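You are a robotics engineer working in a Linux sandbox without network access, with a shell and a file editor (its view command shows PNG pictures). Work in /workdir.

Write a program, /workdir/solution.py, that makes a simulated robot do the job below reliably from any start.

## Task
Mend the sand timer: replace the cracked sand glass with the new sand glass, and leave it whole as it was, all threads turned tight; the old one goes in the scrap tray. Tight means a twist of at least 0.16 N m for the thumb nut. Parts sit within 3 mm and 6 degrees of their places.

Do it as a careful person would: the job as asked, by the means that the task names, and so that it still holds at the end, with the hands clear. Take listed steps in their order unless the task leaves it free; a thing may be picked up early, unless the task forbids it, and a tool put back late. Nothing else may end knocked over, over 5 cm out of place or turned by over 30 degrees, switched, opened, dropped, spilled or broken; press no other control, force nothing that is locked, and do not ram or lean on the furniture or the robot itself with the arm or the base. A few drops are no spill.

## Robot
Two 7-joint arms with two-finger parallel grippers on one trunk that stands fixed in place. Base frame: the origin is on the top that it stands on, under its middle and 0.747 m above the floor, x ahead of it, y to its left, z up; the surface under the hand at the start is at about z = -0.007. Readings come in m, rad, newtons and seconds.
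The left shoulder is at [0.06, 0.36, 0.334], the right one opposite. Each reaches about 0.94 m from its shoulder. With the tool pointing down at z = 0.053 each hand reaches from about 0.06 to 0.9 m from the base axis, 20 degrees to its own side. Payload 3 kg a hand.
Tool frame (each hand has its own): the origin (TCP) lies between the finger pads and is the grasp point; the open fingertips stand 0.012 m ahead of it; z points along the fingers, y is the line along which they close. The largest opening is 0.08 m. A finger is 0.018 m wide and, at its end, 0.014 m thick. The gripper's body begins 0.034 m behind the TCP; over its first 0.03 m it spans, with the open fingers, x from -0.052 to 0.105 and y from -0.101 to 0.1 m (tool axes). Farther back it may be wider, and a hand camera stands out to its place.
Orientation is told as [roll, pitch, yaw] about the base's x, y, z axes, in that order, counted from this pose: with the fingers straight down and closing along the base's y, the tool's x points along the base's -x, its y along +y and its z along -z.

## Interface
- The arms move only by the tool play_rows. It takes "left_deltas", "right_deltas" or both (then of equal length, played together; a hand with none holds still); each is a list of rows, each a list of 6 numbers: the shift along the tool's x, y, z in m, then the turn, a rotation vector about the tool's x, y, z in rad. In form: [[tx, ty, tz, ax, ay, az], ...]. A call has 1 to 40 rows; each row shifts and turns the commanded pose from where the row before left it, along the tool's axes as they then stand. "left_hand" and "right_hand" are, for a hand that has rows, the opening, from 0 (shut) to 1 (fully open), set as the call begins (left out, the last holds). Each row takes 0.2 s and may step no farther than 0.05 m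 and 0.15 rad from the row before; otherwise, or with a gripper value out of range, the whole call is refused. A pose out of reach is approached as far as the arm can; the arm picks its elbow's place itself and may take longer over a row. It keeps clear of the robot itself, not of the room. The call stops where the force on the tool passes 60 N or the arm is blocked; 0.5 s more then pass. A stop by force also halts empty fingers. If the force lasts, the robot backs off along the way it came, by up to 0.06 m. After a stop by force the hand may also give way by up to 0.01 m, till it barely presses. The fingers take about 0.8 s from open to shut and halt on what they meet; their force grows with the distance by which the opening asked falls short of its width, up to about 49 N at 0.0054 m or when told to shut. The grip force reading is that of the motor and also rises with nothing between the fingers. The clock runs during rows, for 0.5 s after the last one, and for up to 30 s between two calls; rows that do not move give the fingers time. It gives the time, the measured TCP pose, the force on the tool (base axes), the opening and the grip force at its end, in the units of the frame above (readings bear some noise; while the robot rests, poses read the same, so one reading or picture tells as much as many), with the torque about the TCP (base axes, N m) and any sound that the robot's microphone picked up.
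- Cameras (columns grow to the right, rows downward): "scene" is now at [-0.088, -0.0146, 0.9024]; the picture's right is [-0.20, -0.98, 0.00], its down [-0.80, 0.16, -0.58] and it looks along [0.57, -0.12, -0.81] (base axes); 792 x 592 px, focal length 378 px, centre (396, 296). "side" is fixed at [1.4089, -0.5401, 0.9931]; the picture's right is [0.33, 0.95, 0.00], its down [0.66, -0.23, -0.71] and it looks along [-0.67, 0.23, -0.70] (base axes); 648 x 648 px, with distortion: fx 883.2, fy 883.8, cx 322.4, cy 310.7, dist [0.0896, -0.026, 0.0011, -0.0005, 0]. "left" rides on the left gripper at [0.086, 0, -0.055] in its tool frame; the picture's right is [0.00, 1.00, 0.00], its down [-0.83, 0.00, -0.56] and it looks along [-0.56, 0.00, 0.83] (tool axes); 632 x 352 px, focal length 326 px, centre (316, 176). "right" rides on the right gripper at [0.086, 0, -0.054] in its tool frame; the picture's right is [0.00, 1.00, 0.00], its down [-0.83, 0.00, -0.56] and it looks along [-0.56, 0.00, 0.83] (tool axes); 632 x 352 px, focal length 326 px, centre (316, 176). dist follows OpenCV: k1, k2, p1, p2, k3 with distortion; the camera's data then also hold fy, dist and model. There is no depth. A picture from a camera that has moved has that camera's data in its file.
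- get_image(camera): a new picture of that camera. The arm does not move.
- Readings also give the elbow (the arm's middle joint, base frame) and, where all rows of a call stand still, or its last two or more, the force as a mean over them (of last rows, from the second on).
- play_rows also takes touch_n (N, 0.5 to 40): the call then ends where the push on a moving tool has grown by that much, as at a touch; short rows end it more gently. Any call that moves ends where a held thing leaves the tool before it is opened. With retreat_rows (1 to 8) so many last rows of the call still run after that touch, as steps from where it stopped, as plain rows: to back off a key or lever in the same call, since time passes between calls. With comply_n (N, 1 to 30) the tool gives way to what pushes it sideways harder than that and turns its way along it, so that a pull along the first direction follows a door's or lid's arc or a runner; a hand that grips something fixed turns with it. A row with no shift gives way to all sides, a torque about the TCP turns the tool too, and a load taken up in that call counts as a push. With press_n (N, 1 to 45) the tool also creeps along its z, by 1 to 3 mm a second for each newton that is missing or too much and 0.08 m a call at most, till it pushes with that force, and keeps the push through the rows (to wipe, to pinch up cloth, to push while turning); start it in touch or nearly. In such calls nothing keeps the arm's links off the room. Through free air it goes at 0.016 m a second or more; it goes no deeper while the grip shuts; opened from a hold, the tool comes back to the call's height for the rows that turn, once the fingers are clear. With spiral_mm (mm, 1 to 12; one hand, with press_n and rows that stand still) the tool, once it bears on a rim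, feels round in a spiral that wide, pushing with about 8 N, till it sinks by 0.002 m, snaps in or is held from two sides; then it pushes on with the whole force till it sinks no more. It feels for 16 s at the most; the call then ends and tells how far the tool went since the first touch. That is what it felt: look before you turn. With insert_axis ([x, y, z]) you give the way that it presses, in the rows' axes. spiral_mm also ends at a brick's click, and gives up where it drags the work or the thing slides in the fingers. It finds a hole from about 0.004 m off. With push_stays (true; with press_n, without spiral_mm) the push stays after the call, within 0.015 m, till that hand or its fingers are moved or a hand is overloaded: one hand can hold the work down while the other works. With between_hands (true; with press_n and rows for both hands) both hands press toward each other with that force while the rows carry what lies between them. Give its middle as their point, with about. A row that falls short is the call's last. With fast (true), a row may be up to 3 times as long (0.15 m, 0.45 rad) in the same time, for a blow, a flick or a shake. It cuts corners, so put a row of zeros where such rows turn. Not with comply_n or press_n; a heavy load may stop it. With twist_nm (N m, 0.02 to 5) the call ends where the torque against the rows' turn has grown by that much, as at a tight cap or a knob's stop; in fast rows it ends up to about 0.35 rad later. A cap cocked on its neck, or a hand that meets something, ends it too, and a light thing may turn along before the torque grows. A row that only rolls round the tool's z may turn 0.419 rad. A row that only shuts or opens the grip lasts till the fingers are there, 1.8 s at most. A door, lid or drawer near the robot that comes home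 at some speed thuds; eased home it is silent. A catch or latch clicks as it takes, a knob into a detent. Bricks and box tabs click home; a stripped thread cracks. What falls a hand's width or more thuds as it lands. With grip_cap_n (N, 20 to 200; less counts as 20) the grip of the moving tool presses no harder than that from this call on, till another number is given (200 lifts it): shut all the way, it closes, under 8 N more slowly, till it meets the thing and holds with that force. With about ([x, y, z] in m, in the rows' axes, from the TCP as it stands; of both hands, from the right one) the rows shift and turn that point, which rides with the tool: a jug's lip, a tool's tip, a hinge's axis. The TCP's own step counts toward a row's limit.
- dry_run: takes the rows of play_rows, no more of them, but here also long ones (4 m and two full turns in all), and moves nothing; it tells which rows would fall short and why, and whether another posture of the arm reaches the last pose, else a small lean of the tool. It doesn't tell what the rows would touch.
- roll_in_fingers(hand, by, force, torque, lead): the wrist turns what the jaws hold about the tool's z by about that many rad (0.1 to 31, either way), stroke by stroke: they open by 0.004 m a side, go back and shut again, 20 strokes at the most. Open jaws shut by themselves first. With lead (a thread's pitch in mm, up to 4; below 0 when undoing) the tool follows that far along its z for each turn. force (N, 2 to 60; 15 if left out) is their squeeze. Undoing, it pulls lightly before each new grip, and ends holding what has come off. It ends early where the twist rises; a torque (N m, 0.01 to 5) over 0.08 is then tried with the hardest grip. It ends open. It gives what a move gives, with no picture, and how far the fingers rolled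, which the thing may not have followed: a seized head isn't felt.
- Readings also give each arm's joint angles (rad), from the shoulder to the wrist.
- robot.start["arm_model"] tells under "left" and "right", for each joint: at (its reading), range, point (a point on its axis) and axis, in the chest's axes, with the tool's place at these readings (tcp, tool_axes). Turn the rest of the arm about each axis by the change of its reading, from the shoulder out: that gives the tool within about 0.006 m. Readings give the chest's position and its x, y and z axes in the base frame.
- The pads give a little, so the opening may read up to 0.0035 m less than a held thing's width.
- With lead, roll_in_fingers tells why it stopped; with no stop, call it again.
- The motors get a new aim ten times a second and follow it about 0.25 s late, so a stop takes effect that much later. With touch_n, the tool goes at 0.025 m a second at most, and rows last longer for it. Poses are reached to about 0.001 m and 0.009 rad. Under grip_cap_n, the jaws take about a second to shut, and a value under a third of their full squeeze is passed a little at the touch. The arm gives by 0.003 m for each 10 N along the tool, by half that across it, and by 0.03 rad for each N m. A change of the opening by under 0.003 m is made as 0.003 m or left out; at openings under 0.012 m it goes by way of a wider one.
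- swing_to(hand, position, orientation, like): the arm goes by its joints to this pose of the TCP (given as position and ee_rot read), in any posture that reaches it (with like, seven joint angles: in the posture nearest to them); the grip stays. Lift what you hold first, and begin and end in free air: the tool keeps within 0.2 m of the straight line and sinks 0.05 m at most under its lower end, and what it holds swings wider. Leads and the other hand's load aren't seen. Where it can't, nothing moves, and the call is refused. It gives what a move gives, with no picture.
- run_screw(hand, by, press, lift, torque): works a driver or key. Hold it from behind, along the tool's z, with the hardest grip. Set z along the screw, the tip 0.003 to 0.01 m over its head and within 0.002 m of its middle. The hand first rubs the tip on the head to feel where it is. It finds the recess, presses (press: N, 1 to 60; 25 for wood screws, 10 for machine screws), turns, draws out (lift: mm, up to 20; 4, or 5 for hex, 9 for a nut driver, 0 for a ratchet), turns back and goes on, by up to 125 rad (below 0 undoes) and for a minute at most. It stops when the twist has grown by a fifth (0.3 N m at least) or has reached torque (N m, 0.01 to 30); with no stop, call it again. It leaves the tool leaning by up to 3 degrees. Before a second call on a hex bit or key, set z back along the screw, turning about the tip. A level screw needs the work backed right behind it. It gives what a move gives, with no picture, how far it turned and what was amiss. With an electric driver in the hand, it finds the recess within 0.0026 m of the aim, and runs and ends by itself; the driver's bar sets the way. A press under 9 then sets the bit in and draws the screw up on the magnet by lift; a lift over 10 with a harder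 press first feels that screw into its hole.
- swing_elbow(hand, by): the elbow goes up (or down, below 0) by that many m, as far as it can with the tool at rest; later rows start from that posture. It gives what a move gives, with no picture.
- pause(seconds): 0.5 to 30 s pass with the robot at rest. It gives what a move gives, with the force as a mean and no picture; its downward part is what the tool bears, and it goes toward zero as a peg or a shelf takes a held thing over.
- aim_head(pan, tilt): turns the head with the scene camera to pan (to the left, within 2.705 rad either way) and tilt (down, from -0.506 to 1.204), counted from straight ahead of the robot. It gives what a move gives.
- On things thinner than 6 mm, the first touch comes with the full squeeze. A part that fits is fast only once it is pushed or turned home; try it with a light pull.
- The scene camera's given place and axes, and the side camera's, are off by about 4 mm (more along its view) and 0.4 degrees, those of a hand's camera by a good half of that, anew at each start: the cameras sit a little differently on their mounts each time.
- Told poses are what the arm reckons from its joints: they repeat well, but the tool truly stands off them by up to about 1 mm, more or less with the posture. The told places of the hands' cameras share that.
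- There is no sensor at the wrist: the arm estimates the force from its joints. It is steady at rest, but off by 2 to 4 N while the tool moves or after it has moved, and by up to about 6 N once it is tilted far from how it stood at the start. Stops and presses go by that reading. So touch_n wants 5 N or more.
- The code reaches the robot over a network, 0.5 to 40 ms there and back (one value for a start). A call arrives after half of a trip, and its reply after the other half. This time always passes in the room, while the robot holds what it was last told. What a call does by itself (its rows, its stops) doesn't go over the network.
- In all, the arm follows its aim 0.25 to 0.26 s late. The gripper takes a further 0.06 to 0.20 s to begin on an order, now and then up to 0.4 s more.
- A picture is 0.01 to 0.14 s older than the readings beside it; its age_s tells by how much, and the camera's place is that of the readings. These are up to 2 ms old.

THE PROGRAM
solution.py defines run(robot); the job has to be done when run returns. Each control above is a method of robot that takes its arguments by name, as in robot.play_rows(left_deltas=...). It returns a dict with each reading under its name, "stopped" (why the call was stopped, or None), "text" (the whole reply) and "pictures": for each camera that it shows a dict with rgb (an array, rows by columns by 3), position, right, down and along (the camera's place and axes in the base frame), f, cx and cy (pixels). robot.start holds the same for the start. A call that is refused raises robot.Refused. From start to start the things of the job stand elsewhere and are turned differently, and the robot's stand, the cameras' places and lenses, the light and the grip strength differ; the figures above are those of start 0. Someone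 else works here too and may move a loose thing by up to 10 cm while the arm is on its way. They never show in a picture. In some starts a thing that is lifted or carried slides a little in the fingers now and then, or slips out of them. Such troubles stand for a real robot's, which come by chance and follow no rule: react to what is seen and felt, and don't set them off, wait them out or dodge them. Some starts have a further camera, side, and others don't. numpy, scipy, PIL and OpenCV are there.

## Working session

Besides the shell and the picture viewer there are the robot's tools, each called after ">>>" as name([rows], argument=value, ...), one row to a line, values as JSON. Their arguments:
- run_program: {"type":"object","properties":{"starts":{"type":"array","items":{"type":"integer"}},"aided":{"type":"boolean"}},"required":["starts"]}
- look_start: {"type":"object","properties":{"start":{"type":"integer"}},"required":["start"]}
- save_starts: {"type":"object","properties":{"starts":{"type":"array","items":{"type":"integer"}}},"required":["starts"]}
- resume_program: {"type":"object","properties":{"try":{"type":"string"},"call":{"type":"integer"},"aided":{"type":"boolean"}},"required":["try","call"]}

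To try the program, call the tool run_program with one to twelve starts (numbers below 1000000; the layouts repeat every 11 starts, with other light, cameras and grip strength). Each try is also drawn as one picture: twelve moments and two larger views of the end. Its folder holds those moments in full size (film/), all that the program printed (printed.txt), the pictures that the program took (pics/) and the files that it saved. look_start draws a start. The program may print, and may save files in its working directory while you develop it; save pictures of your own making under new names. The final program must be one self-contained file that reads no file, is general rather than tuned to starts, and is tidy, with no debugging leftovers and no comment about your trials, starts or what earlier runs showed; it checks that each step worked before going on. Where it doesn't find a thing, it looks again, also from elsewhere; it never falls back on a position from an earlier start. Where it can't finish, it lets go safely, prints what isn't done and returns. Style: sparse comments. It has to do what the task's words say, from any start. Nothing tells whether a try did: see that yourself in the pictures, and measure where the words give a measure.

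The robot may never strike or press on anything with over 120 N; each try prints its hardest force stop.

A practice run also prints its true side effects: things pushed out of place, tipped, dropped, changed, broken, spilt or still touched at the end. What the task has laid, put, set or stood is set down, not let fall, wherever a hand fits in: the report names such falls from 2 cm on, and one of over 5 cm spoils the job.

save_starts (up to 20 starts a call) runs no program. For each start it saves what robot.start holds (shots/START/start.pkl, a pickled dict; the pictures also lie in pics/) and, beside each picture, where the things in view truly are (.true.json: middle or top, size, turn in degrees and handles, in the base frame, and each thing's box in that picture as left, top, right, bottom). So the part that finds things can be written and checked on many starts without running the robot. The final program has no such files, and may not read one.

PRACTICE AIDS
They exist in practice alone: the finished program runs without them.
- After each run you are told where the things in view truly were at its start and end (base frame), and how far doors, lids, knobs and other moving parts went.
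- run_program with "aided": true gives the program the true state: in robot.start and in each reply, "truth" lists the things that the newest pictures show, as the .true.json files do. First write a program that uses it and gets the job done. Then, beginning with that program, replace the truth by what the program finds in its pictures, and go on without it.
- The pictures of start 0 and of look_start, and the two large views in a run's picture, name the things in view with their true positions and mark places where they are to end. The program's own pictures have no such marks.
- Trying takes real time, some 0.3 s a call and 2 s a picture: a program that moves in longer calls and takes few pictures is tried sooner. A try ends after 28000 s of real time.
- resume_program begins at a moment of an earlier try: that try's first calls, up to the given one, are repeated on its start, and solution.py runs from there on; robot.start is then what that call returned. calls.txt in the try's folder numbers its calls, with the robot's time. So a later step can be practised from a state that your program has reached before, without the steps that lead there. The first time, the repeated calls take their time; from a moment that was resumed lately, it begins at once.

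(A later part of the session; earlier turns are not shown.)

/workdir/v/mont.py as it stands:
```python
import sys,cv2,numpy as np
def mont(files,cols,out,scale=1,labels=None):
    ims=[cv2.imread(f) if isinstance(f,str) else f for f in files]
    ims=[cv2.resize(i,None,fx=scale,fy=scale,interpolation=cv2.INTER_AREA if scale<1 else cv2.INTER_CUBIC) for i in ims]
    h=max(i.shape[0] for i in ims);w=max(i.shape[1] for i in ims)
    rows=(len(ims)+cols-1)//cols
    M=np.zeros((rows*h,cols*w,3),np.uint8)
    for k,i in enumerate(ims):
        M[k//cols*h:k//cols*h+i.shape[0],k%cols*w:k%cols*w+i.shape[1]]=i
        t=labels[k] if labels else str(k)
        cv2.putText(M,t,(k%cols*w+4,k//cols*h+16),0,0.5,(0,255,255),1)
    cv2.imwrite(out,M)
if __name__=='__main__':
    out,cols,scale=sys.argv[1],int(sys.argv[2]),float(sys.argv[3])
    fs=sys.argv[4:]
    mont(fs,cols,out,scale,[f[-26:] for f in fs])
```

View /workdir/v/a.png

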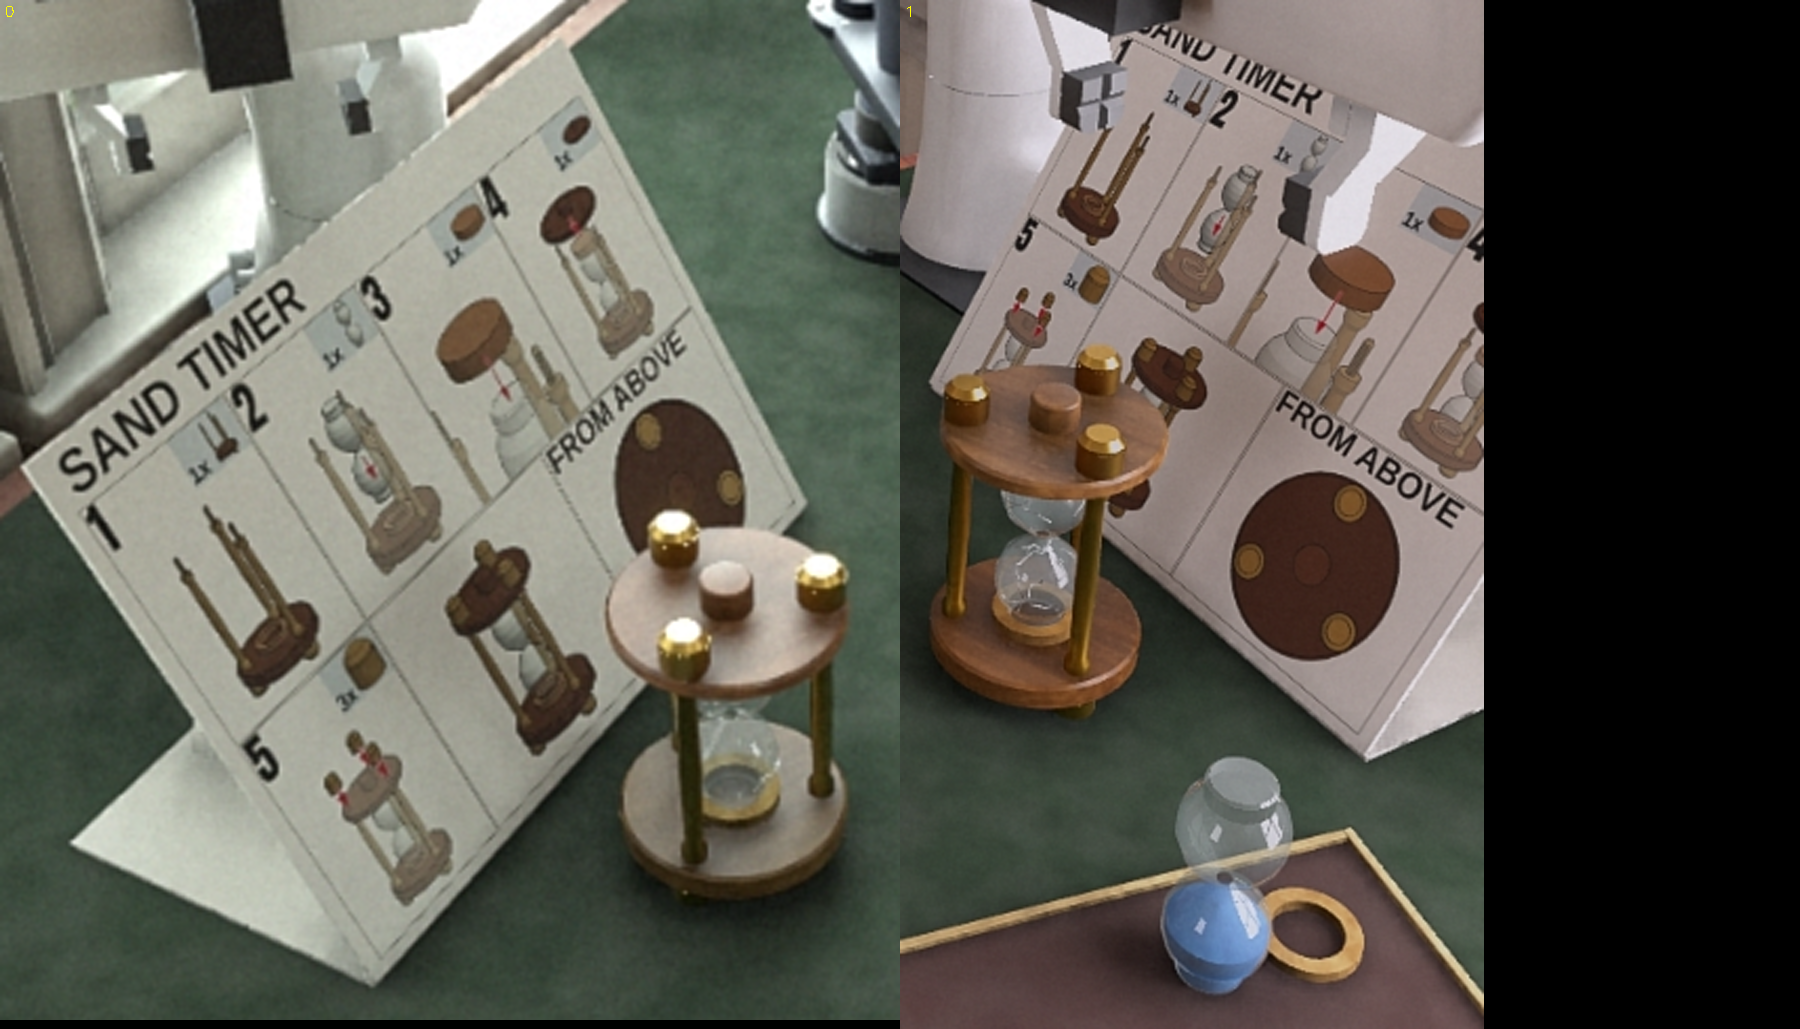

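```bash
mkdir -p /workdir/dev && cd /workdir/dev && cat > lib0.py <<'E'
import math, json, pickle
import numpy as np
import cv2
from scipy.spatial.transform import Rotation as Rot

R0 = np.diag([-1.0, 1.0, -1.0])
def rot_of(rpy): return Rot.from_euler('xyz', rpy).as_matrix() @ R0
def down(yaw): return rot_of([0, 0, yaw])

class B:
    def __init__(s, robot):
        s.r = robot; s.st = dict(robot.start); s.n=0; s.verbose=True
    def call(s, name, **k):
        o = getattr(s.r, name)(**k)
        s.n+=1
        s.st.update({a:b for a,b in o.items()})
        return o
    def pose(s, h):
        return np.array(s.st[h+'_position'], float), rot_of(s.st[h+'_ee_rot'])
    def brief(s,h,tag=''):
        t=s.st
        print(s.n,tag,'t',t['time_s'],h,t[h+'_position'],t[h+'_ee_rot'],'F',t[h+'_ft_force'],'T',t[h+'_ft_torque'],'op',t[h+'_opening'],t[h+'_gripper_force'],'stop',t['stopped'])
    def rows(s, h, p, R, step=0.04, ang=0.14):
        p0, Ra = s.pose(h)
        rv = Rot.from_matrix(Ra.T @ R).as_rotvec()
        n = int(max(1, math.ceil(np.linalg.norm(p-p0)/step), math.ceil(np.linalg.norm(rv)/ang)))
        out=[]
        for i in range(n):
            Ri = Ra @ Rot.from_rotvec(rv*i/n).as_matrix()
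            out.append([float(v) for v in np.r_[Ri.T @ (p-p0)/n, rv/n]])
        return out
    def move(s, h, p, R=None, hand=None, step=0.04, **k):
        p=np.array(p,float)
        if R is None: R = s.pose(h)[1]
        rows = s.rows(h,p,R,step)
        for i in range(0,len(rows),40):
            a={h+'_deltas':rows[i:i+40]}
            if hand is not None: a[h+'_hand']=hand
            o=s.call('play_rows',**a,**k)
            if o['stopped']: break
        if s.verbose: s.brief(h,'move %s'%np.round(p,4))
        return o
    def grip(s,h,v,**k):
        o=s.call('play_rows',**{h+'_deltas':[[0]*6],h+'_hand':v},**k)
        if s.verbose: s.brief(h,'grip')
        return o
    def pic(s,c):
        o=s.call('get_image',camera=c)
        return o['pictures'][c]
    def things(s,name):
        return [t for t in s.st['truth'] if t['name']==name]
E
cat > e1.py <<'E'
def run(robot):
    b=B(robot)
    print(robot.start['truth'])
    print([m for m in dir(robot) if not m.startswith('_')])
    T=b.st['truth']
    if isinstance(T,dict): b.st['truth']=T['things']
    c=np.array(b.things('timer frame')[0]['centre'])
    g=np.array(b.things('new sand glass')[0]['centre'])
    h='left'
    o=b.move(h,[c[0],c[1],0.30],down(0)); print(o['text']); print(o.keys(), list(o['pictures']))
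    o=b.call('get_image',camera=h); print(o['text']); print(o.keys())
    b.move(h,[c[0],c[1],0.23],down(0)); b.pic(h)
    b.move(h,[c[0],c[1],0.23],down(1.2)); b.pic(h)
    b.move(h,[c[0],c[1],0.23],down(-1.2)); b.pic(h)
    b.move(h,[c[0]+0.0,c[1]+0.15,0.25],down(-1.57)); b.pic(h)
    b.move(h,[c[0]+0.0,c[1]+0.12,0.15],rot_of([0,-0.7,-1.57])); b.pic(h)
    b.move(h,[c[0]+0.0,c[1]+0.15,0.25],down(-1.57))
    b.move(h,[g[0],g[1],0.2],down(0)); b.pic(h)
    b.move(h,[g[0]-0.06,g[1],0.16],down(0)); b.pic(h)
    b.pic('scene')
E
cat lib0.py e1.py > ../solution.py
```

```text
(no output)
```

>>> run_program(starts=[3], aided=true)

```text
start 3: the program ran to its end; ended at 18 s after 18 calls; force stops 0; side effects: none; picture: runs/002_start3/film.png
truly, at the start (base frame, m): timer frame middle [0.544, 0.058, 0.081], turned 61.0 degrees; new sand glass middle [0.501, 0.269, 0.062], turned -107.0 degrees; top plate middle [0.544, 0.058, 0.16], turned 61.0 degrees; thumb nut middle [0.504, 0.079, 0.167], turned 61.0 degrees; thumb nut middle [0.545, 0.013, 0.167], turned 61.0 degrees; thumb nut middle [0.582, 0.081, 0.167], turned 61.0 degrees; cracked sand glass middle [0.544, 0.058, 0.084], turned 61.0 degrees; scrap tray top [0.497, -0.222, 0.0], turned 103.0 degrees; scrap tray middle [0.497, -0.222, 0.011], turned 103.0 degrees; spares board middle [0.509, 0.312, 0.003], turned 89.0 degrees
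truly, at the end (base frame, m): timer frame middle [0.544, 0.058, 0.081], turned 61.0 degrees; new sand glass middle [0.501, 0.269, 0.062], turned -107.0 degrees; top plate middle [0.544, 0.058, 0.16], turned 61.0 degrees; thumb nut middle [0.504, 0.079, 0.167], turned 61.0 degrees; thumb nut middle [0.545, 0.013, 0.167], turned 61.0 degrees; thumb nut middle [0.582, 0.081, 0.167], turned 61.0 degrees; cracked sand glass middle [0.544, 0.058, 0.084], turned 61.0 degrees; scrap tray top [0.497, -0.222, 0.0], turned 103.0 degrees; spares board middle [0.509, 0.312, 0.003], turned 89.0 degrees; scrap tray middle [0.497, -0.222, 0.011], turned 103.0 degrees; timer leaflet middle [0.173, 0.021, 0.129], turned 83.0 degrees; polishing cloth middle [0.352, 0.603, 0.023], its own corners [[0.367, 0.587, -0.003], [0.336, 0.697, 0.004], [0.325, 0.545, 0.049], [0.323, 0.487, -0.003]], 19% lying open
[0.544, 0.0575, 0.2998]
left_ee_rot: [0.003, 0.0, 0.0]
left_ft_force: [0.7, 1.1, 0.0]
left_ft_torque: [-0.2, -0.03, -0.03]
left_opening: 0.08
left_gripper_force: 0.3
left_joint angles: [0.311, 0.103, 0.255, 2.03, -0.033, 1.014, 0.583]
left_elbow: [0.1601, 0.3059, 0.6402]
right_position: [0.5986, -0.2107, 0.3508]
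right_ee_rot: [0.0, 0.0, 0.002]
right_ft_force: [-0.4, -0.2, 0.0]
right_ft_torque: [0.03, -0.06, -0.04]
right_opening: 0.08
right_gripper_force: 0.2
right_joint angles: [0.187, 0.019, 0.084, 1.997, -0.002, 1.126, 0.271]
right_elbow: [0.145, -0.337, 0.6481]
left joints allow a turn about the tool's z of: [4.189, -1.396]
chest position: [-0.0001, -0.0001, 0.3339]
chest axes: [[1.0, -0.0001, 0.0], [0.0001, 1.0, 0.0], [0.0, 0.0, 1.0]]
head pan, tilt: [0.079, 0.953]
dict_keys(['stopped', 'text', 'time_s', 'left_position', 'left_ee_rot', 'left_ft_force', 'left_ft_torque', 'left_opening', 'left_gripper_force', 'left_joint angles', 'left_elbow', 'right_position', 'right_ee_rot', 'right_ft_force', 'right_ft_torque', 'right_opening', 'right_gripper_force', 'right_joint angles', 'right_elbow', "left joints allow a turn about the tool's z of", 'chest position', 'chest axes', 'head pan, tilt', 'truth', 'pictures']) []
taken
dict_keys(['stopped', 'text', 'taken', 'truth', 'pictures'])
3 move [0.544 0.058 0.23 ] t 2.6 left [0.5443, 0.058, 0.2301] [0.0, 0.0, 0.0] F [-1.4, -1.2, 2.4] T [-0.11, -0.2, 0.06] op 0.08 0.0 stop None
5 move [0.544 0.058 0.23 ] t 5.0 left [0.5443, 0.0581, 0.23] [0.0, 0.0, 1.199] F [0.1, -2.5, -1.9] T [0.13, -0.11, -0.07] op 0.08 0.0 stop None
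7 move [0.544 0.058 0.23 ] t 9.2 left [0.5443, 0.0583, 0.2298] [-0.004, -0.002, -1.203] F [-0.5, 0.6, 0.8] T [-0.2, -0.23, -0.06] op 0.08 0.0 stop None
9 move [0.544 0.208 0.25 ] t 10.6 left [0.5439, 0.2081, 0.2508] [0.002, -0.006, -1.569] F [0.2, -2.1, 0.5] T [0.1, -0.13, -0.06] op 0.08 0.1 stop None
11 move [0.544 0.178 0.15 ] t 12.2 left [0.5443, 0.1778, 0.149] [0.005, -0.696, -1.572] F [0.1, -0.1, -0.8] T [-0.05, -0.38, 0.03] op 0.08 0.0 stop None
13 move [0.544 0.208 0.25 ] t 13.8 left [0.5442, 0.2085, 0.2503] [-0.004, 0.005, -1.569] F [-0.8, -0.6, -0.6] T [0.13, -0.16, -0.09] op 0.08 0.0 stop None
14 move [0.501 0.269 0.2  ] t 16.7 left [0.5005, 0.2686, 0.1996] [-0.005, -0.002, 0.002] F [0.6, -2.2, 1.2] T [-0.1, -0.04, 0.2] op 0.08 0.0 stop None
16 move [0.441 0.269 0.16 ] t 17.7 left [0.4406, 0.2693, 0.1601] [0.003, -0.002, 0.0] F [-1.9, -0.1, 0.2] T [-0.13, -0.18, -0.01] op 0.08 0.0 stop None
```

```bash
cd /workdir; ls runs/* runs/002_start3/*; cat runs/002_start3/calls.txt | cut -c1-200 | head -8; head -c 3500 runs/002_start3/printed.txt; python3 v/mont.py v/a.png 3 1 runs/002_start3/pics/*left.png
```

```text
runs/002_start3/calls.txt
runs/002_start3/film.png
runs/002_start3/printed.txt
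runs/002_start3/solution.py

runs/002_start3:
calls.txt
film
film.png
pics
printed.txt
solution.py

runs/002_start3/film:
00_0s.png
01_0s.png
02_5s.png
03_5s.png
04_11s.png
05_11s.png
06_17s.png
07_17s.png
08_18s.png
09_18s.png
10_18s.png
11_18s.png

runs/002_start3/pics:
000_left.json
000_left.png
000_right.json
000_right.png
000_scene.json
000_scene.png
000_side.json
000_side.png
002_left.json
002_left.png
004_left.json
004_left.png
006_left.json
006_left.png
009_left.json
009_left.png
012_left.json
012_left.png
014_left.json
014_left.png
018_left.json
018_left.png
020_left.json
020_left.png
021_scene.json
021_scene.png
1 1.6 s play_rows
2 1.6 s get_image
3 2.6 s play_rows
4 2.6 s get_image
5 5.0 s play_rows
6 5.0 s get_image
7 9.2 s play_rows
8 9.2 s get_image
[{'name': 'timer frame', 'centre': [0.544, 0.058, 0.081], 'size': [0.116, 0.116, 0.17], 'yaw': 61.0, 'tilt': 0, 'foot_top_z': [-0.004, 0.167]}, {'name': 'new sand glass', 'centre': [0.501, 0.269, 0.062], 'size': [0.047, 0.047, 0.116], 'yaw': -107.0, 'tilt': 0, 'foot_top_z': [0.004, 0.12]}, {'name': 'top plate', 'centre': [0.544, 0.058, 0.16], 'size': [0.115, 0.115, 0.026], 'yaw': 61.0, 'tilt': 0, 'foot_top_z': [0.147, 0.173]}, {'name': 'thumb nut', 'centre': [0.504, 0.079, 0.167], 'size': [0.024, 0.023, 0.02], 'yaw': 61.0, 'tilt': 0, 'foot_top_z': [0.157, 0.177]}, {'name': 'thumb nut', 'centre': [0.545, 0.013, 0.167], 'size': [0.024, 0.023, 0.02], 'yaw': 61.0, 'tilt': 0, 'foot_top_z': [0.157, 0.177]}, {'name': 'thumb nut', 'centre': [0.582, 0.081, 0.167], 'size': [0.024, 0.023, 0.02], 'yaw': 61.0, 'tilt': 0, 'foot_top_z': [0.157, 0.177]}, {'name': 'cracked sand glass', 'centre': [0.544, 0.058, 0.084], 'size': [0.047, 0.047, 0.116], 'yaw': 61.0, 'tilt': 0, 'foot_top_z': [0.026, 0.142]}, {'name': 'scrap tray', 'top':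 [0.497, -0.222, 0.0], 'size': [0.104, 0.164], 'yaw': 103.0}, {'name': 'scrap tray', 'centre': [0.497, -0.222, 0.011], 'size': [0.11, 0.17, 0.03], 'yaw': 103.0, 'tilt': 0, 'foot_top_z': [-0.004, 0.026]}, {'name': 'spares board', 'centre': [0.509, 0.312, 0.003], 'size': [0.2, 0.26, 0.014], 'yaw': 89.0, 'tilt': 0, 'foot_top_z': [-0.004, 0.01]}]
['Refused', 'start']
1 move [0.544 0.058 0.3  ] t 1.6 left [0.544, 0.0575, 0.2998] [0.003, 0.0, 0.0] F [0.7, 1.1, 0.0] T [-0.2, -0.03, -0.03] op 0.08 0.3 stop None
time_s: 1.6
left_position: [0.544, 0.0575, 0.2998]
left_ee_rot: [0.003, 0.0, 0.0]
left_ft_force: [0.7, 1.1, 0.0]
left_ft_torque: [-0.2, -0.03, -0.03]
left_opening: 0.08
left_gripper_force: 0.3
left_joint angles: [0.311, 0.103, 0.255, 2.03, -0.033, 1.014, 0.583]
left_elbow: [0.1601, 0.3059, 0.6402]
right_position: [0.5986, -0.2107, 0.3508]
right_ee_rot: [0.0, 0.0, 0.002]
right_ft_force: [-0.4, -0.2, 0.0]
right_ft_torque: [0.03, -0.06, -0.04]
right_opening: 0.08
right_gripper_force: 0.2
right_joint angles: [0.187, 0.019, 0.084, 1.997, -0.002, 1.126, 0.271]
right_elbow: [0.145, -0.337, 0.6481]
left joints allow a turn about the tool's z of: [4.189, -1.396]
chest position: [-0.0001, -0.0001, 0.3339]
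chest axes: [[1.0, -0.0001, 0.0], [0.0001, 1.0, 0.0], [0.0, 0.0, 1.0]]
head pan, tilt: [0.079, 0.953]
dict_keys(['stopped', 'text', 'time_s', 'left_position', 'left_ee_rot', 'left_ft_force', 'left_ft_torque', 'left_opening', 'left_gripper_force', 'left_joint angles', 'left_elbow', 'right_position', 'right_ee_rot', 'right_ft_force', 'right_ft_torque', 'right_opening', 'right_gripper_force', 'right_joint angles', 'right_elbow', "left joints allow a turn about the tool's z of", 'chest position', 'chest axes', 'head pan, tilt', 'truth', 'pictures']) []
taken
dict_keys(['stopped', 'text', 'taken', 'truth', 'pictures'])
3 move [0.544 0.058 0.23 ] t 2.6 left [0.5443, 0.058, 0.2301] [0.0, 0.0, 0.0] F [-1.4, -1.2, 2.4] T [-0.11, -0.2, 0.06] op 0.08 0.0 stop None
5 move [0.544 0.058 0.23 ] t 5.0 left [0.5443, 0.0581, 0.23] [0.0, 0.0, 1.199] F [0.1, -2.5, -1.9] T [0.13, -0.11, -0.07] op 0.08 0.0 stop None
7 move [0.544 0.058 0.23 ] t 9.2 left [0.5443, 0.0583, 0.2298] [-0.004, -0.002, -1.203] F [-0.5, 0.6, 0.8] T [-0.2, -0.23, -0.06] op 0.08 0.0 stop None
9 move [0.544 0.208 0.25 ] t 10.6 left [0.5439, 0.2081, 0.2508] [0.002, -0.006, -1.569] F [0.2, -2.1, 0.5] T [0.1, -0.13, -0.06] op 0.08 0.1 stop None
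11 move [0.544 0.178 0.15 ] t 12.2 left [0.54
```

View /workdir/v/a.png

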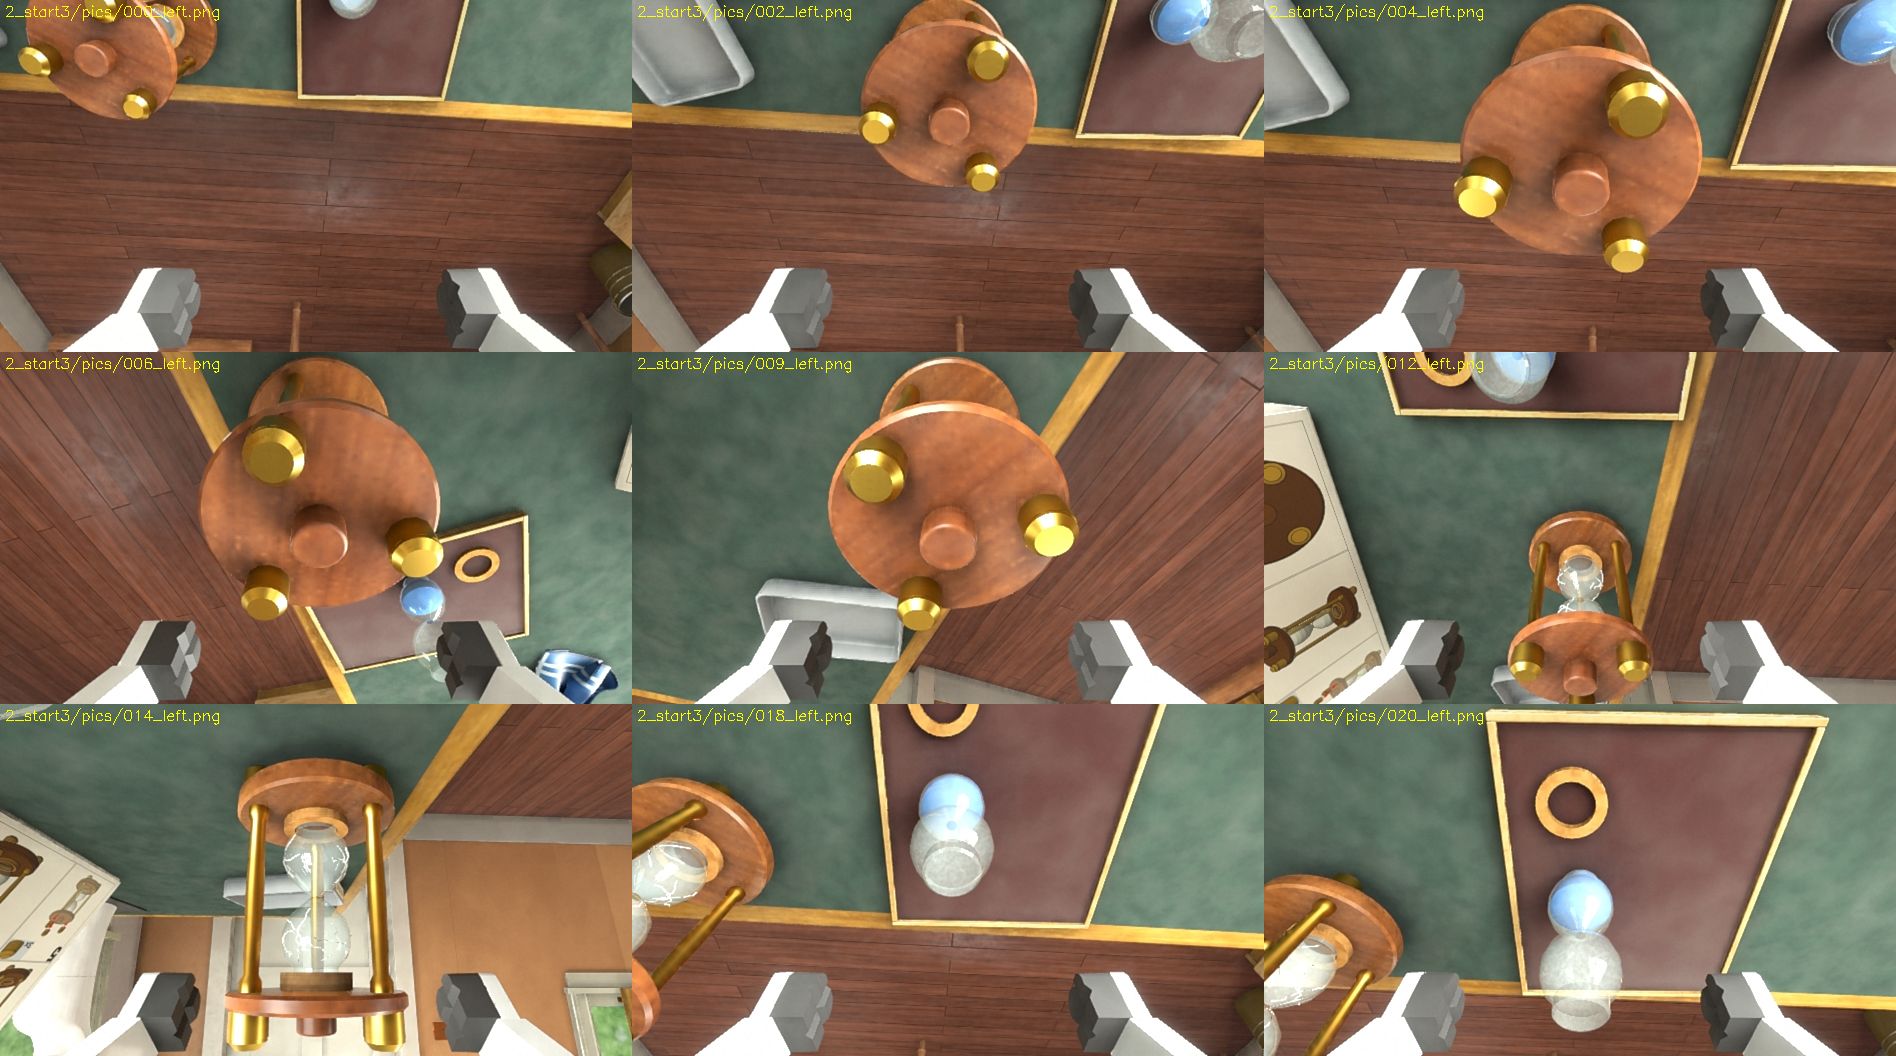

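```bash
cd /workdir/dev && cat > e2.py <<'E'
def tr(b):
    print('   ',[(t['name'][:9],t.get('centre'),t['yaw'],t.get('tilt')) for t in b.st['truth'] if t['name'] not in('scrap tray','spares board','timer leaflet','polishing cloth')])
def extra(o):
    L=[l for l in o['text'].split('\n') if not l.startswith(('right','chest','head','left_','time'))]
    print('   ',L)
def run(robot):
    b=B(robot)
    c=np.array(b.things('timer frame')[0]['centre'])
    h='left'
    n=np.array(b.things('thumb nut')[0]['centre'])
    yaw=math.atan2(c[1]-n[1],c[0]-n[0])
    print('yaw',yaw)
    b.move(h,[n[0],n[1],0.22],down(yaw),hand=0.5); b.pic(h)
    b.move(h,[n[0],n[1],0.172],down(yaw),step=0.02); b.pic(h); tr(b)
    for i in range(6):
        o=b.call('roll_in_fingers',hand=h,by=-6.28,lead=-1.0,force=20); b.brief(h,'roll'); extra(o); b.pic(h); tr(b)
        if b.st['left_gripper_force']>5: break
    p,R=b.pose(h)
    b.move(h,p+[0,0,0.03],R,step=0.01); b.pic(h); tr(b)
E
cat lib0.py e2.py > ../solution.py
```

```text
(no output)
```

>>> run_program(starts=[3], aided=true)

```text
start 3: the program ran to its end; ended at 180 s after 18 calls; force stops 0; side effects: none; picture: runs/003_start3/film.png
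truly, at the start (base frame, m): timer frame middle [0.544, 0.058, 0.081], turned 61.0 degrees; new sand glass middle [0.501, 0.269, 0.062], turned -107.0 degrees; top plate middle [0.544, 0.058, 0.16], turned 61.0 degrees; thumb nut middle [0.504, 0.079, 0.167], turned 61.0 degrees; thumb nut middle [0.545, 0.013, 0.167], turned 61.0 degrees; thumb nut middle [0.582, 0.081, 0.167], turned 61.0 degrees; cracked sand glass middle [0.544, 0.058, 0.084], turned 61.0 degrees; scrap tray top [0.497, -0.222, 0.0], turned 103.0 degrees; scrap tray middle [0.497, -0.222, 0.011], turned 103.0 degrees; spares board middle [0.509, 0.312, 0.003], turned 89.0 degrees
truly, at the end (base frame, m): timer frame middle [0.451, 0.134, 0.081], turned -116.0 degrees; new sand glass middle [0.501, 0.269, 0.062], turned -107.0 degrees; top plate middle [0.451, 0.134, 0.16], turned -116.0 degrees; thumb nut middle [0.491, 0.115, 0.169], turned -54.0 degrees; thumb nut middle [0.448, 0.179, 0.167], turned -116.0 degrees; thumb nut middle [0.413, 0.109, 0.167], turned -116.0 degrees; cracked sand glass middle [0.451, 0.134, 0.084], turned -114.0 degrees; scrap tray top [0.497, -0.222, 0.0], turned 103.0 degrees; spares board middle [0.509, 0.312, 0.003], turned 89.0 degrees; timer leaflet middle [0.173, 0.021, 0.129], turned 83.0 degrees; scrap tray middle [0.497, -0.222, 0.011], turned 103.0 degrees
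0.106, 0.16], -128.0, 0), ('thumb nut', [0.505, 0.078, 0.168], 42.0, 0), ('thumb nut', [0.475, 0.151, 0.167], -128.0, 0), ('thumb nut', [0.428, 0.089, 0.167], -128.0, 0), ('cracked s', [0.47, 0.106, 0.084], -126.0, 0)]
11 roll t 174.4 left [0.5066, 0.0833, 0.1715] [0.014, 0.004, -2.044] F [-1.8, -0.6, 1.2] T [-0.16, -0.31, 0.01] op 0.0 0.1 stop the grip shut on nothing
    ['fingers rolled: -4.712', 'strokes: 3', 'stopped: the grip shut on nothing']
    [('timer fra', [0.451, 0.134, 0.081], -116.0, 0), ('new sand ', [0.501, 0.269, 0.062], -107.0, 0), ('top plate', [0.451, 0.134, 0.16], -116.0, 0), ('thumb nut', [0.491, 0.115, 0.169], -54.0, 0), ('thumb nut', [0.448, 0.179, 0.167], -116.0, 0), ('thumb nut', [0.413, 0.109, 0.167], -116.0, 0), ('cracked s', [0.451, 0.134, 0.084], -114.0, 0)]
13 roll t 176.5 left [0.5066, 0.0833, 0.1715] [0.014, 0.004, -2.044] F [-1.9, -0.8, 1.3] T [-0.15, -0.3, 0.04] op 0.0 0.1 stop the jaws are shut, and hold nothing
    ['fingers rolled: 0.0', 'strokes: 0', 'stopped: the jaws are shut, and hold nothing']
    [('timer fra', [0.451, 0.134, 0.081], -116.0, 0), ('new sand ', [0.501, 0.269, 0.062], -107.0, 0), ('top plate', [0.451, 0.134, 0.16], -116.0, 0), ('thumb nut', [0.491, 0.115, 0.169], -54.0, 0), ('thumb nut', [0.448, 0.179, 0.167], -116.0, 0), ('thumb nut', [0.413, 0.109, 0.167], -116.0, 0), ('cracked s', [0.451, 0.134, 0.084], -114.0, 0)]
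15 roll t 178.6 left [0.5066, 0.0833, 0.1715] [0.014, 0.004, -2.044] F [-1.6, -0.4, 1.3] T [-0.19, -0.29, 0.02] op 0.0 0.0 stop the jaws are shut, and hold nothing
    ['fingers rolled: 0.0', 'strokes: 0', 'stopped: the jaws are shut, and hold nothing']
    [('timer fra', [0.451, 0.134, 0.081], -116.0, 0), ('new sand ', [0.501, 0.269, 0.062], -107.0, 0), ('top plate', [0.451, 0.134, 0.16], -116.0, 0), ('thumb nut', [0.491, 0.115, 0.169], -54.0, 0), ('thumb nut', [0.448, 0.179, 0.167], -116.0, 0), ('thumb nut', [0.413, 0.109, 0.167], -116.0, 0), ('cracked s', [0.451, 0.134, 0.084], -114.0, 0)]
17 move [0.5066 0.0833 0.2015] t 179.8 left [0.5066, 0.0834, 0.2026] [0.014, 0.004, -2.044] F [0.7, -0.4, 0.5] T [-0.1, -0.08, -0.02] op 0.0 0.1 stop None
    [('timer fra', [0.451, 0.134, 0.081], -116.0, 0), ('new sand ', [0.501, 0.269, 0.062], -107.0, 0), ('top plate', [0.451, 0.134, 0.16], -116.0, 0), ('thumb nut', [0.491, 0.115, 0.169], -54.0, 0), ('thumb nut', [0.448, 0.179, 0.167], -116.0, 0), ('thumb nut', [0.413, 0.109, 0.167], -116.0, 0), ('cracked s', [0.451, 0.134, 0.084], -114.0, 0)]
```

```bash
cd /workdir; d=$(ls -d runs/* | tail -1); cat $d/printed.txt;  python3 v/mont.py v/a.png 3 1 $(ls $d/pics/*left.png | tail -n +2 | head -9)
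```

```text
yaw -0.48344700156719855
1 move [0.504 0.079 0.22 ] t 1.8 left [0.504, 0.0781, 0.22] [0.002, 0.002, -0.489] F [-0.6, 0.5, 1.1] T [-0.12, -0.16, -0.02] op 0.04 0.3 stop None
3 move [0.504 0.079 0.172] t 3.0 left [0.5038, 0.0795, 0.1721] [0.0, 0.002, -0.476] F [-0.7, -1.3, 0.8] T [-0.14, -0.25, 0.05] op 0.04 0.0 stop None
    [('timer fra', [0.544, 0.058, 0.081], 61.0, 0), ('new sand ', [0.501, 0.269, 0.062], -107.0, 0), ('top plate', [0.544, 0.058, 0.16], 61.0, 0), ('thumb nut', [0.504, 0.079, 0.167], 61.0, 0), ('thumb nut', [0.545, 0.013, 0.167], 61.0, 0), ('thumb nut', [0.582, 0.081, 0.167], 61.0, 0), ('cracked s', [0.544, 0.058, 0.084], 61.0, 0)]
5 roll t 70.4 left [0.5039, 0.0795, 0.1717] [-0.003, 0.005, 2.676] F [1.1, -0.9, -0.6] T [0.15, 0.08, -0.03] op 0.0377 0.0 stop None
    ['fingers rolled: -6.283', 'strokes: 8']
    [('timer fra', [0.541, 0.048, 0.081], 48.0, 0), ('new sand ', [0.501, 0.269, 0.062], -107.0, 0), ('top plate', [0.541, 0.048, 0.16], 48.0, 0), ('thumb nut', [0.508, 0.078, 0.167], 46.0, 0), ('thumb nut', [0.532, 0.004, 0.167], 48.0, 0), ('thumb nut', [0.584, 0.062, 0.167], 48.0, 0), ('cracked s', [0.541, 0.047, 0.084], 49.0, 0)]
7 roll t 102.9 left [0.5038, 0.0794, 0.1717] [0.003, -0.002, -0.489] F [-2.2, 0.8, -0.5] T [-0.17, -0.23, 0.07] op 0.0359 0.0 stop None
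    ['fingers rolled: -6.283', 'strokes: 4']
    [('timer fra', [0.469, 0.107, 0.081], -129.0, 0), ('new sand ', [0.501, 0.269, 0.062], -107.0, 0), ('top plate', [0.469, 0.107, 0.16], -129.0, 0), ('thumb nut', [0.504, 0.079, 0.167], 47.0, 0), ('thumb nut', [0.476, 0.152, 0.167], -129.0, 0), ('thumb nut', [0.427, 0.091, 0.167], -129.0, 0), ('cracked s', [0.468, 0.107, 0.084], -128.0, 0)]
9 roll t 137.1 left [0.5045, 0.0814, 0.1725] [0.007, -0.007, -0.482] F [0.7, 0.1, 0.8] T [-0.03, 0.0, 0.03] op 0.0357 0.0 stop None
    ['fingers rolled: -6.283', 'strokes: 4']
    [('timer fra', [0.469, 0.106, 0.081], -128.0, 0), ('new sand ', [0.501, 0.269, 0.062], -107.0, 0), ('top plate', [0.469, 0.106, 0.16], -128.0, 0), ('thumb nut', [0.505, 0.078, 0.168], 42.0, 0), ('thumb nut', [0.475, 0.151, 0.167], -128.0, 0), ('thumb nut', [0.428, 0.089, 0.167], -128.0, 0), ('cracked s', [0.47, 0.106, 0.084], -126.0, 0)]
11 roll t 174.4 left [0.5066, 0.0833, 0.1715] [0.014, 0.004, -2.044] F [-1.8, -0.6, 1.2] T [-0.16, -0.31, 0.01] op 0.0 0.1 stop the grip shut on nothing
    ['fingers rolled: -4.712', 'strokes: 3', 'stopped: the grip shut on nothing']
    [('timer fra', [0.451, 0.134, 0.081], -116.0, 0), ('new sand ', [0.501, 0.269, 0.062], -107.0, 0), ('top plate', [0.451, 0.134, 0.16], -116.0, 0), ('thumb nut', [0.491, 0.115, 0.169], -54.0, 0), ('thumb nut', [0.448, 0.179, 0.167], -116.0, 0), ('thumb nut', [0.413, 0.109, 0.167], -116.0, 0), ('cracked s', [0.451, 0.134, 0.084], -114.0, 0)]
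13 roll t 176.5 left [0.5066, 0.0833, 0.1715] [0.014, 0.004, -2.044] F [-1.9, -0.8, 1.3] T [-0.15, -0.3, 0.04] op 0.0 0.1 stop the jaws are shut, and hold nothing
    ['fingers rolled: 0.0', 'strokes: 0', 'stopped: the jaws are shut, and hold nothing']
    [('timer fra', [0.451, 0.134, 0.081], -116.0, 0), ('new sand ', [0.501, 0.269, 0.062], -107.0, 0), ('top plate', [0.451, 0.134, 0.16], -116.0, 0), ('thumb nut', [0.491, 0.115, 0.169], -54.0, 0), ('thumb nut', [0.448, 0.179, 0.167], -116.0, 0), ('thumb nut', [0.413, 0.109, 0.167], -116.0, 0), ('cracked s', [0.451, 0.134, 0.084], -114.0, 0)]
15 roll t 178.6 left [0.5066, 0.0833, 0.1715] [0.014, 0.004, -2.044] F [-1.6, -0.4, 1.3] T [-0.19, -0.29, 0.02] op 0.0 0.0 stop the jaws are shut, and hold nothing
    ['fingers rolled: 0.0', 'strokes: 0', 'stopped: the jaws are shut, and hold nothing']
    [('timer fra', [0.451, 0.134, 0.081], -116.0, 0), ('new sand ', [0.501, 0.269, 0.062], -107.0, 0), ('top plate', [0.451, 0.134, 0.16], -116.0, 0), ('thumb nut', [0.491, 0.115, 0.169], -54.0, 0), ('thumb nut', [0.448, 0.179, 0.167], -116.0, 0), ('thumb nut', [0.413, 0.109, 0.167], -116.0, 0), ('cracked s', [0.451, 0.134, 0.084], -114.0, 0)]
17 move [0.5066 0.0833 0.2015] t 179.8 left [0.5066, 0.0834, 0.2026] [0.014, 0.004, -2.044] F [0.7, -0.4, 0.5] T [-0.1, -0.08, -0.02] op 0.0 0.1 stop None
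    [('timer fra', [0.451, 0.134, 0.081], -116.0, 0), ('new sand ', [0.501, 0.269, 0.062], -107.0, 0), ('top plate', [0.451, 0.134, 0.16], -116.0, 0), ('thumb nut', [0.491, 0.115, 0.169], -54.0, 0), ('thumb nut', [0.448, 0.179, 0.167], -116.0, 0), ('thumb nut', [0.413, 0.109, 0.167], -116.0, 0), ('cracked s', [0.451, 0.134, 0.084], -114.0, 0)]
```

```bash
cd /workdir/dev && cat > e3.py <<'E'
def tr(b):
    print('   ',[(t['name'][:9],t.get('centre'),t['yaw'],t.get('tilt')) for t in b.st['truth'] if t['name'] not in('scrap tray','spares board','timer leaflet','polishing cloth','new sand glass')])
def extra(o):
    L=[l for l in o['text'].split('\n') if not l.startswith(('right_','chest','head','left_','time'))]
    print('   ',L)
def run(robot):
    b=B(robot)
    c=np.array(b.things('timer frame')[0]['centre'])
    h='left'
    N=[np.array(t['centre']) for t in b.things('thumb nut')]
    post=N[1].copy(); post[2]=0.055
    phi=math.atan2(c[1]-post[1],c[0]-post[0])
    rpy=[0,math.radians(62),phi-math.pi]
    R=rot_of(rpy)
    pre=post-R[:,2]*0.07
    o=b.call('swing_to',hand='right',position=list(pre+[0,-0.03,0.15]),orientation=rpy); b.brief('right','swing'); extra(o); print(o['right_joint angles'])
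    b.move('right',pre,R,hand=0.4); b.pic('right')
    b.move('right',post,R,step=0.02); print(b.st['right_joint angles'])
    b.grip('right',0); b.pic('right'); b.pic('side'); tr(b)
    n=N[1]
    b.move(h,[n[0],n[1],0.25],down(-1.2),hand=0.42)
    o=b.move(h,[n[0],n[1],0.172],down(-1.2),step=0.02); extra(o); b.pic('side'); b.pic('scene')
    o=b.call('dry_run',left_deltas=[[0,0,0,0,0,-0.4]]*14); print(o['text'])
    b.grip(h,0);  b.pic(h); tr(b)
    for i in range(4):
        o=b.call('play_rows',left_deltas=[[0,0,0,0,0,-0.05]]*2); b.brief(h,'turn'); b.brief('right'); tr(b)
    for i in range(4):
        o=b.call('play_rows',left_deltas=[[0,0,-0.001*0.25/6.28,0,0,-0.25]]*4); b.brief(h,'turn'); b.brief('right'); b.pic('right'); tr(b)
    b.pic('side')
E
cat lib0.py e3.py > ../solution.py
```

```text
(no output)
```

>>> run_program(starts=[3], aided=true)

```text
start 3: the program ran to its end; ended at 23 s after 27 calls; force stops 0; side effects: timer frame is still touched; timer top is still touched; timer nut1 is still touched; picture: runs/004_start3/film.png
truly, at the start (base frame, m): timer frame middle [0.544, 0.058, 0.081], turned 61.0 degrees; new sand glass middle [0.501, 0.269, 0.062], turned -107.0 degrees; top plate middle [0.544, 0.058, 0.16], turned 61.0 degrees; thumb nut middle [0.504, 0.079, 0.167], turned 61.0 degrees; thumb nut middle [0.545, 0.013, 0.167], turned 61.0 degrees; thumb nut middle [0.582, 0.081, 0.167], turned 61.0 degrees; cracked sand glass middle [0.544, 0.058, 0.084], turned 61.0 degrees; scrap tray top [0.497, -0.222, 0.0], turned 103.0 degrees; scrap tray middle [0.497, -0.222, 0.011], turned 103.0 degrees; spares board middle [0.509, 0.312, 0.003], turned 89.0 degrees
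truly, at the end (base frame, m): timer frame middle [0.521, 0.059, 0.086], turned 87.0 degrees; new sand glass middle [0.501, 0.269, 0.062], turned -107.0 degrees; top plate middle [0.513, 0.059, 0.164], turned 87.0 degrees; thumb nut middle [0.467, 0.061, 0.166], turned 87.0 degrees; thumb nut middle [0.533, 0.019, 0.173], turned 85.0 degrees; thumb nut middle [0.536, 0.097, 0.173], turned 87.0 degrees; cracked sand glass middle [0.519, 0.059, 0.089], turned 87.0 degrees; scrap tray top [0.497, -0.222, 0.0], turned 103.0 degrees; scrap tray middle [0.497, -0.222, 0.011], turned 103.0 degrees; spares board middle [0.509, 0.312, 0.003], turned 89.0 degrees; timer leaflet middle [0.173, 0.021, 0.129], turned 83.0 degrees
    [('timer fra', [0.532, 0.063, 0.085], 72.0, 5), ('top plate', [0.526, 0.066, 0.163], 72.0, 5), ('thumb nut', [0.483, 0.08, 0.167], 72.0, 5), ('thumb nut', [0.535, 0.022, 0.172], 70.0, 5), ('thumb nut', [0.559, 0.096, 0.172], 72.0, 5), ('cracked s', [0.531, 0.064, 0.088], 72.0, 5)]
19 turn t 21.0 left [0.5432, 0.0117, 0.1774] [0.03, -0.018, -0.591] F [-12.7, 3.7, 13.9] T [0.63, -1.04, -1.6] op 0.0207 63.3 stop None
19  t 21.0 right [0.5451, 0.0122, 0.0572] [-0.222, 1.092, -1.707] F [10.5, 0.2, 5.3] T [0.77, 3.95, 0.87] op 0.0138 63.0 stop None
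    [('timer fra', [0.521, 0.059, 0.086], 87.0, 6), ('top plate', [0.513, 0.059, 0.164], 87.0, 6), ('thumb nut', [0.468, 0.062, 0.166], 87.0, 6), ('thumb nut', [0.533, 0.019, 0.173], 84.0, 6), ('thumb nut', [0.537, 0.097, 0.173], 87.0, 6), ('cracked s', [0.519, 0.059, 0.089], 87.0, 6)]
21 turn t 21.8 left [0.5432, 0.0117, 0.1774] [0.03, -0.017, -0.59] F [-12.7, 3.4, 14.2] T [0.7, -1.0, -1.57] op 0.0207 63.4 stop None
21  t 21.8 right [0.5451, 0.0123, 0.0572] [-0.222, 1.092, -1.705] F [10.2, 0.1, 5.6] T [0.7, 3.94, 0.9] op 0.0138 63.2 stop None
    [('timer fra', [0.521, 0.059, 0.086], 87.0, 6), ('top plate', [0.513, 0.059, 0.164], 87.0, 6), ('thumb nut', [0.467, 0.062, 0.166], 87.0, 6), ('thumb nut', [0.533, 0.019, 0.173], 85.0, 6), ('thumb nut', [0.537, 0.097, 0.173], 87.0, 6), ('cracked s', [0.519, 0.059, 0.089], 87.0, 6)]
23 turn t 22.6 left [0.5432, 0.0117, 0.1775] [0.03, -0.017, -0.588] F [-13.2, 3.9, 14.2] T [0.51, -1.07, -1.58] op 0.0207 63.1 stop None
23  t 22.6 right [0.5451, 0.0122, 0.0572] [-0.222, 1.092, -1.705] F [10.5, 0.0, 5.5] T [0.88, 4.02, 0.91] op 0.0138 63.1 stop None
    [('timer fra', [0.521, 0.059, 0.086], 87.0, 6), ('top plate', [0.513, 0.059, 0.164], 87.0, 6), ('thumb nut', [0.467, 0.062, 0.166], 87.0, 6), ('thumb nut', [0.533, 0.019, 0.173], 85.0, 6), ('thumb nut', [0.536, 0.097, 0.173], 87.0, 6), ('cracked s', [0.519, 0.059, 0.089], 87.0, 6)]
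25 turn t 23.4 left [0.5433, 0.0117, 0.1775] [0.028, -0.018, -0.586] F [-11.9, 2.1, 15.9] T [1.74, -0.69, -1.13] op 0.0207 62.3 stop None
25  t 23.4 right [0.5452, 0.0122, 0.0572] [-0.225, 1.093, -1.711] F [9.8, 1.9, 6.0] T [-0.3, 3.71, 0.48] op 0.0138 62.5 stop None
    [('timer fra', [0.521, 0.059, 0.086], 87.0, 6), ('top plate', [0.513, 0.059, 0.164], 87.0, 6), ('thumb nut', [0.467, 0.061, 0.166], 87.0, 6), ('thumb nut', [0.533, 0.019, 0.173], 85.0, 6), ('thumb nut', [0.536, 0.097, 0.173], 87.0, 6), ('cracked s', [0.519, 0.059, 0.089], 87.0, 6)]
```

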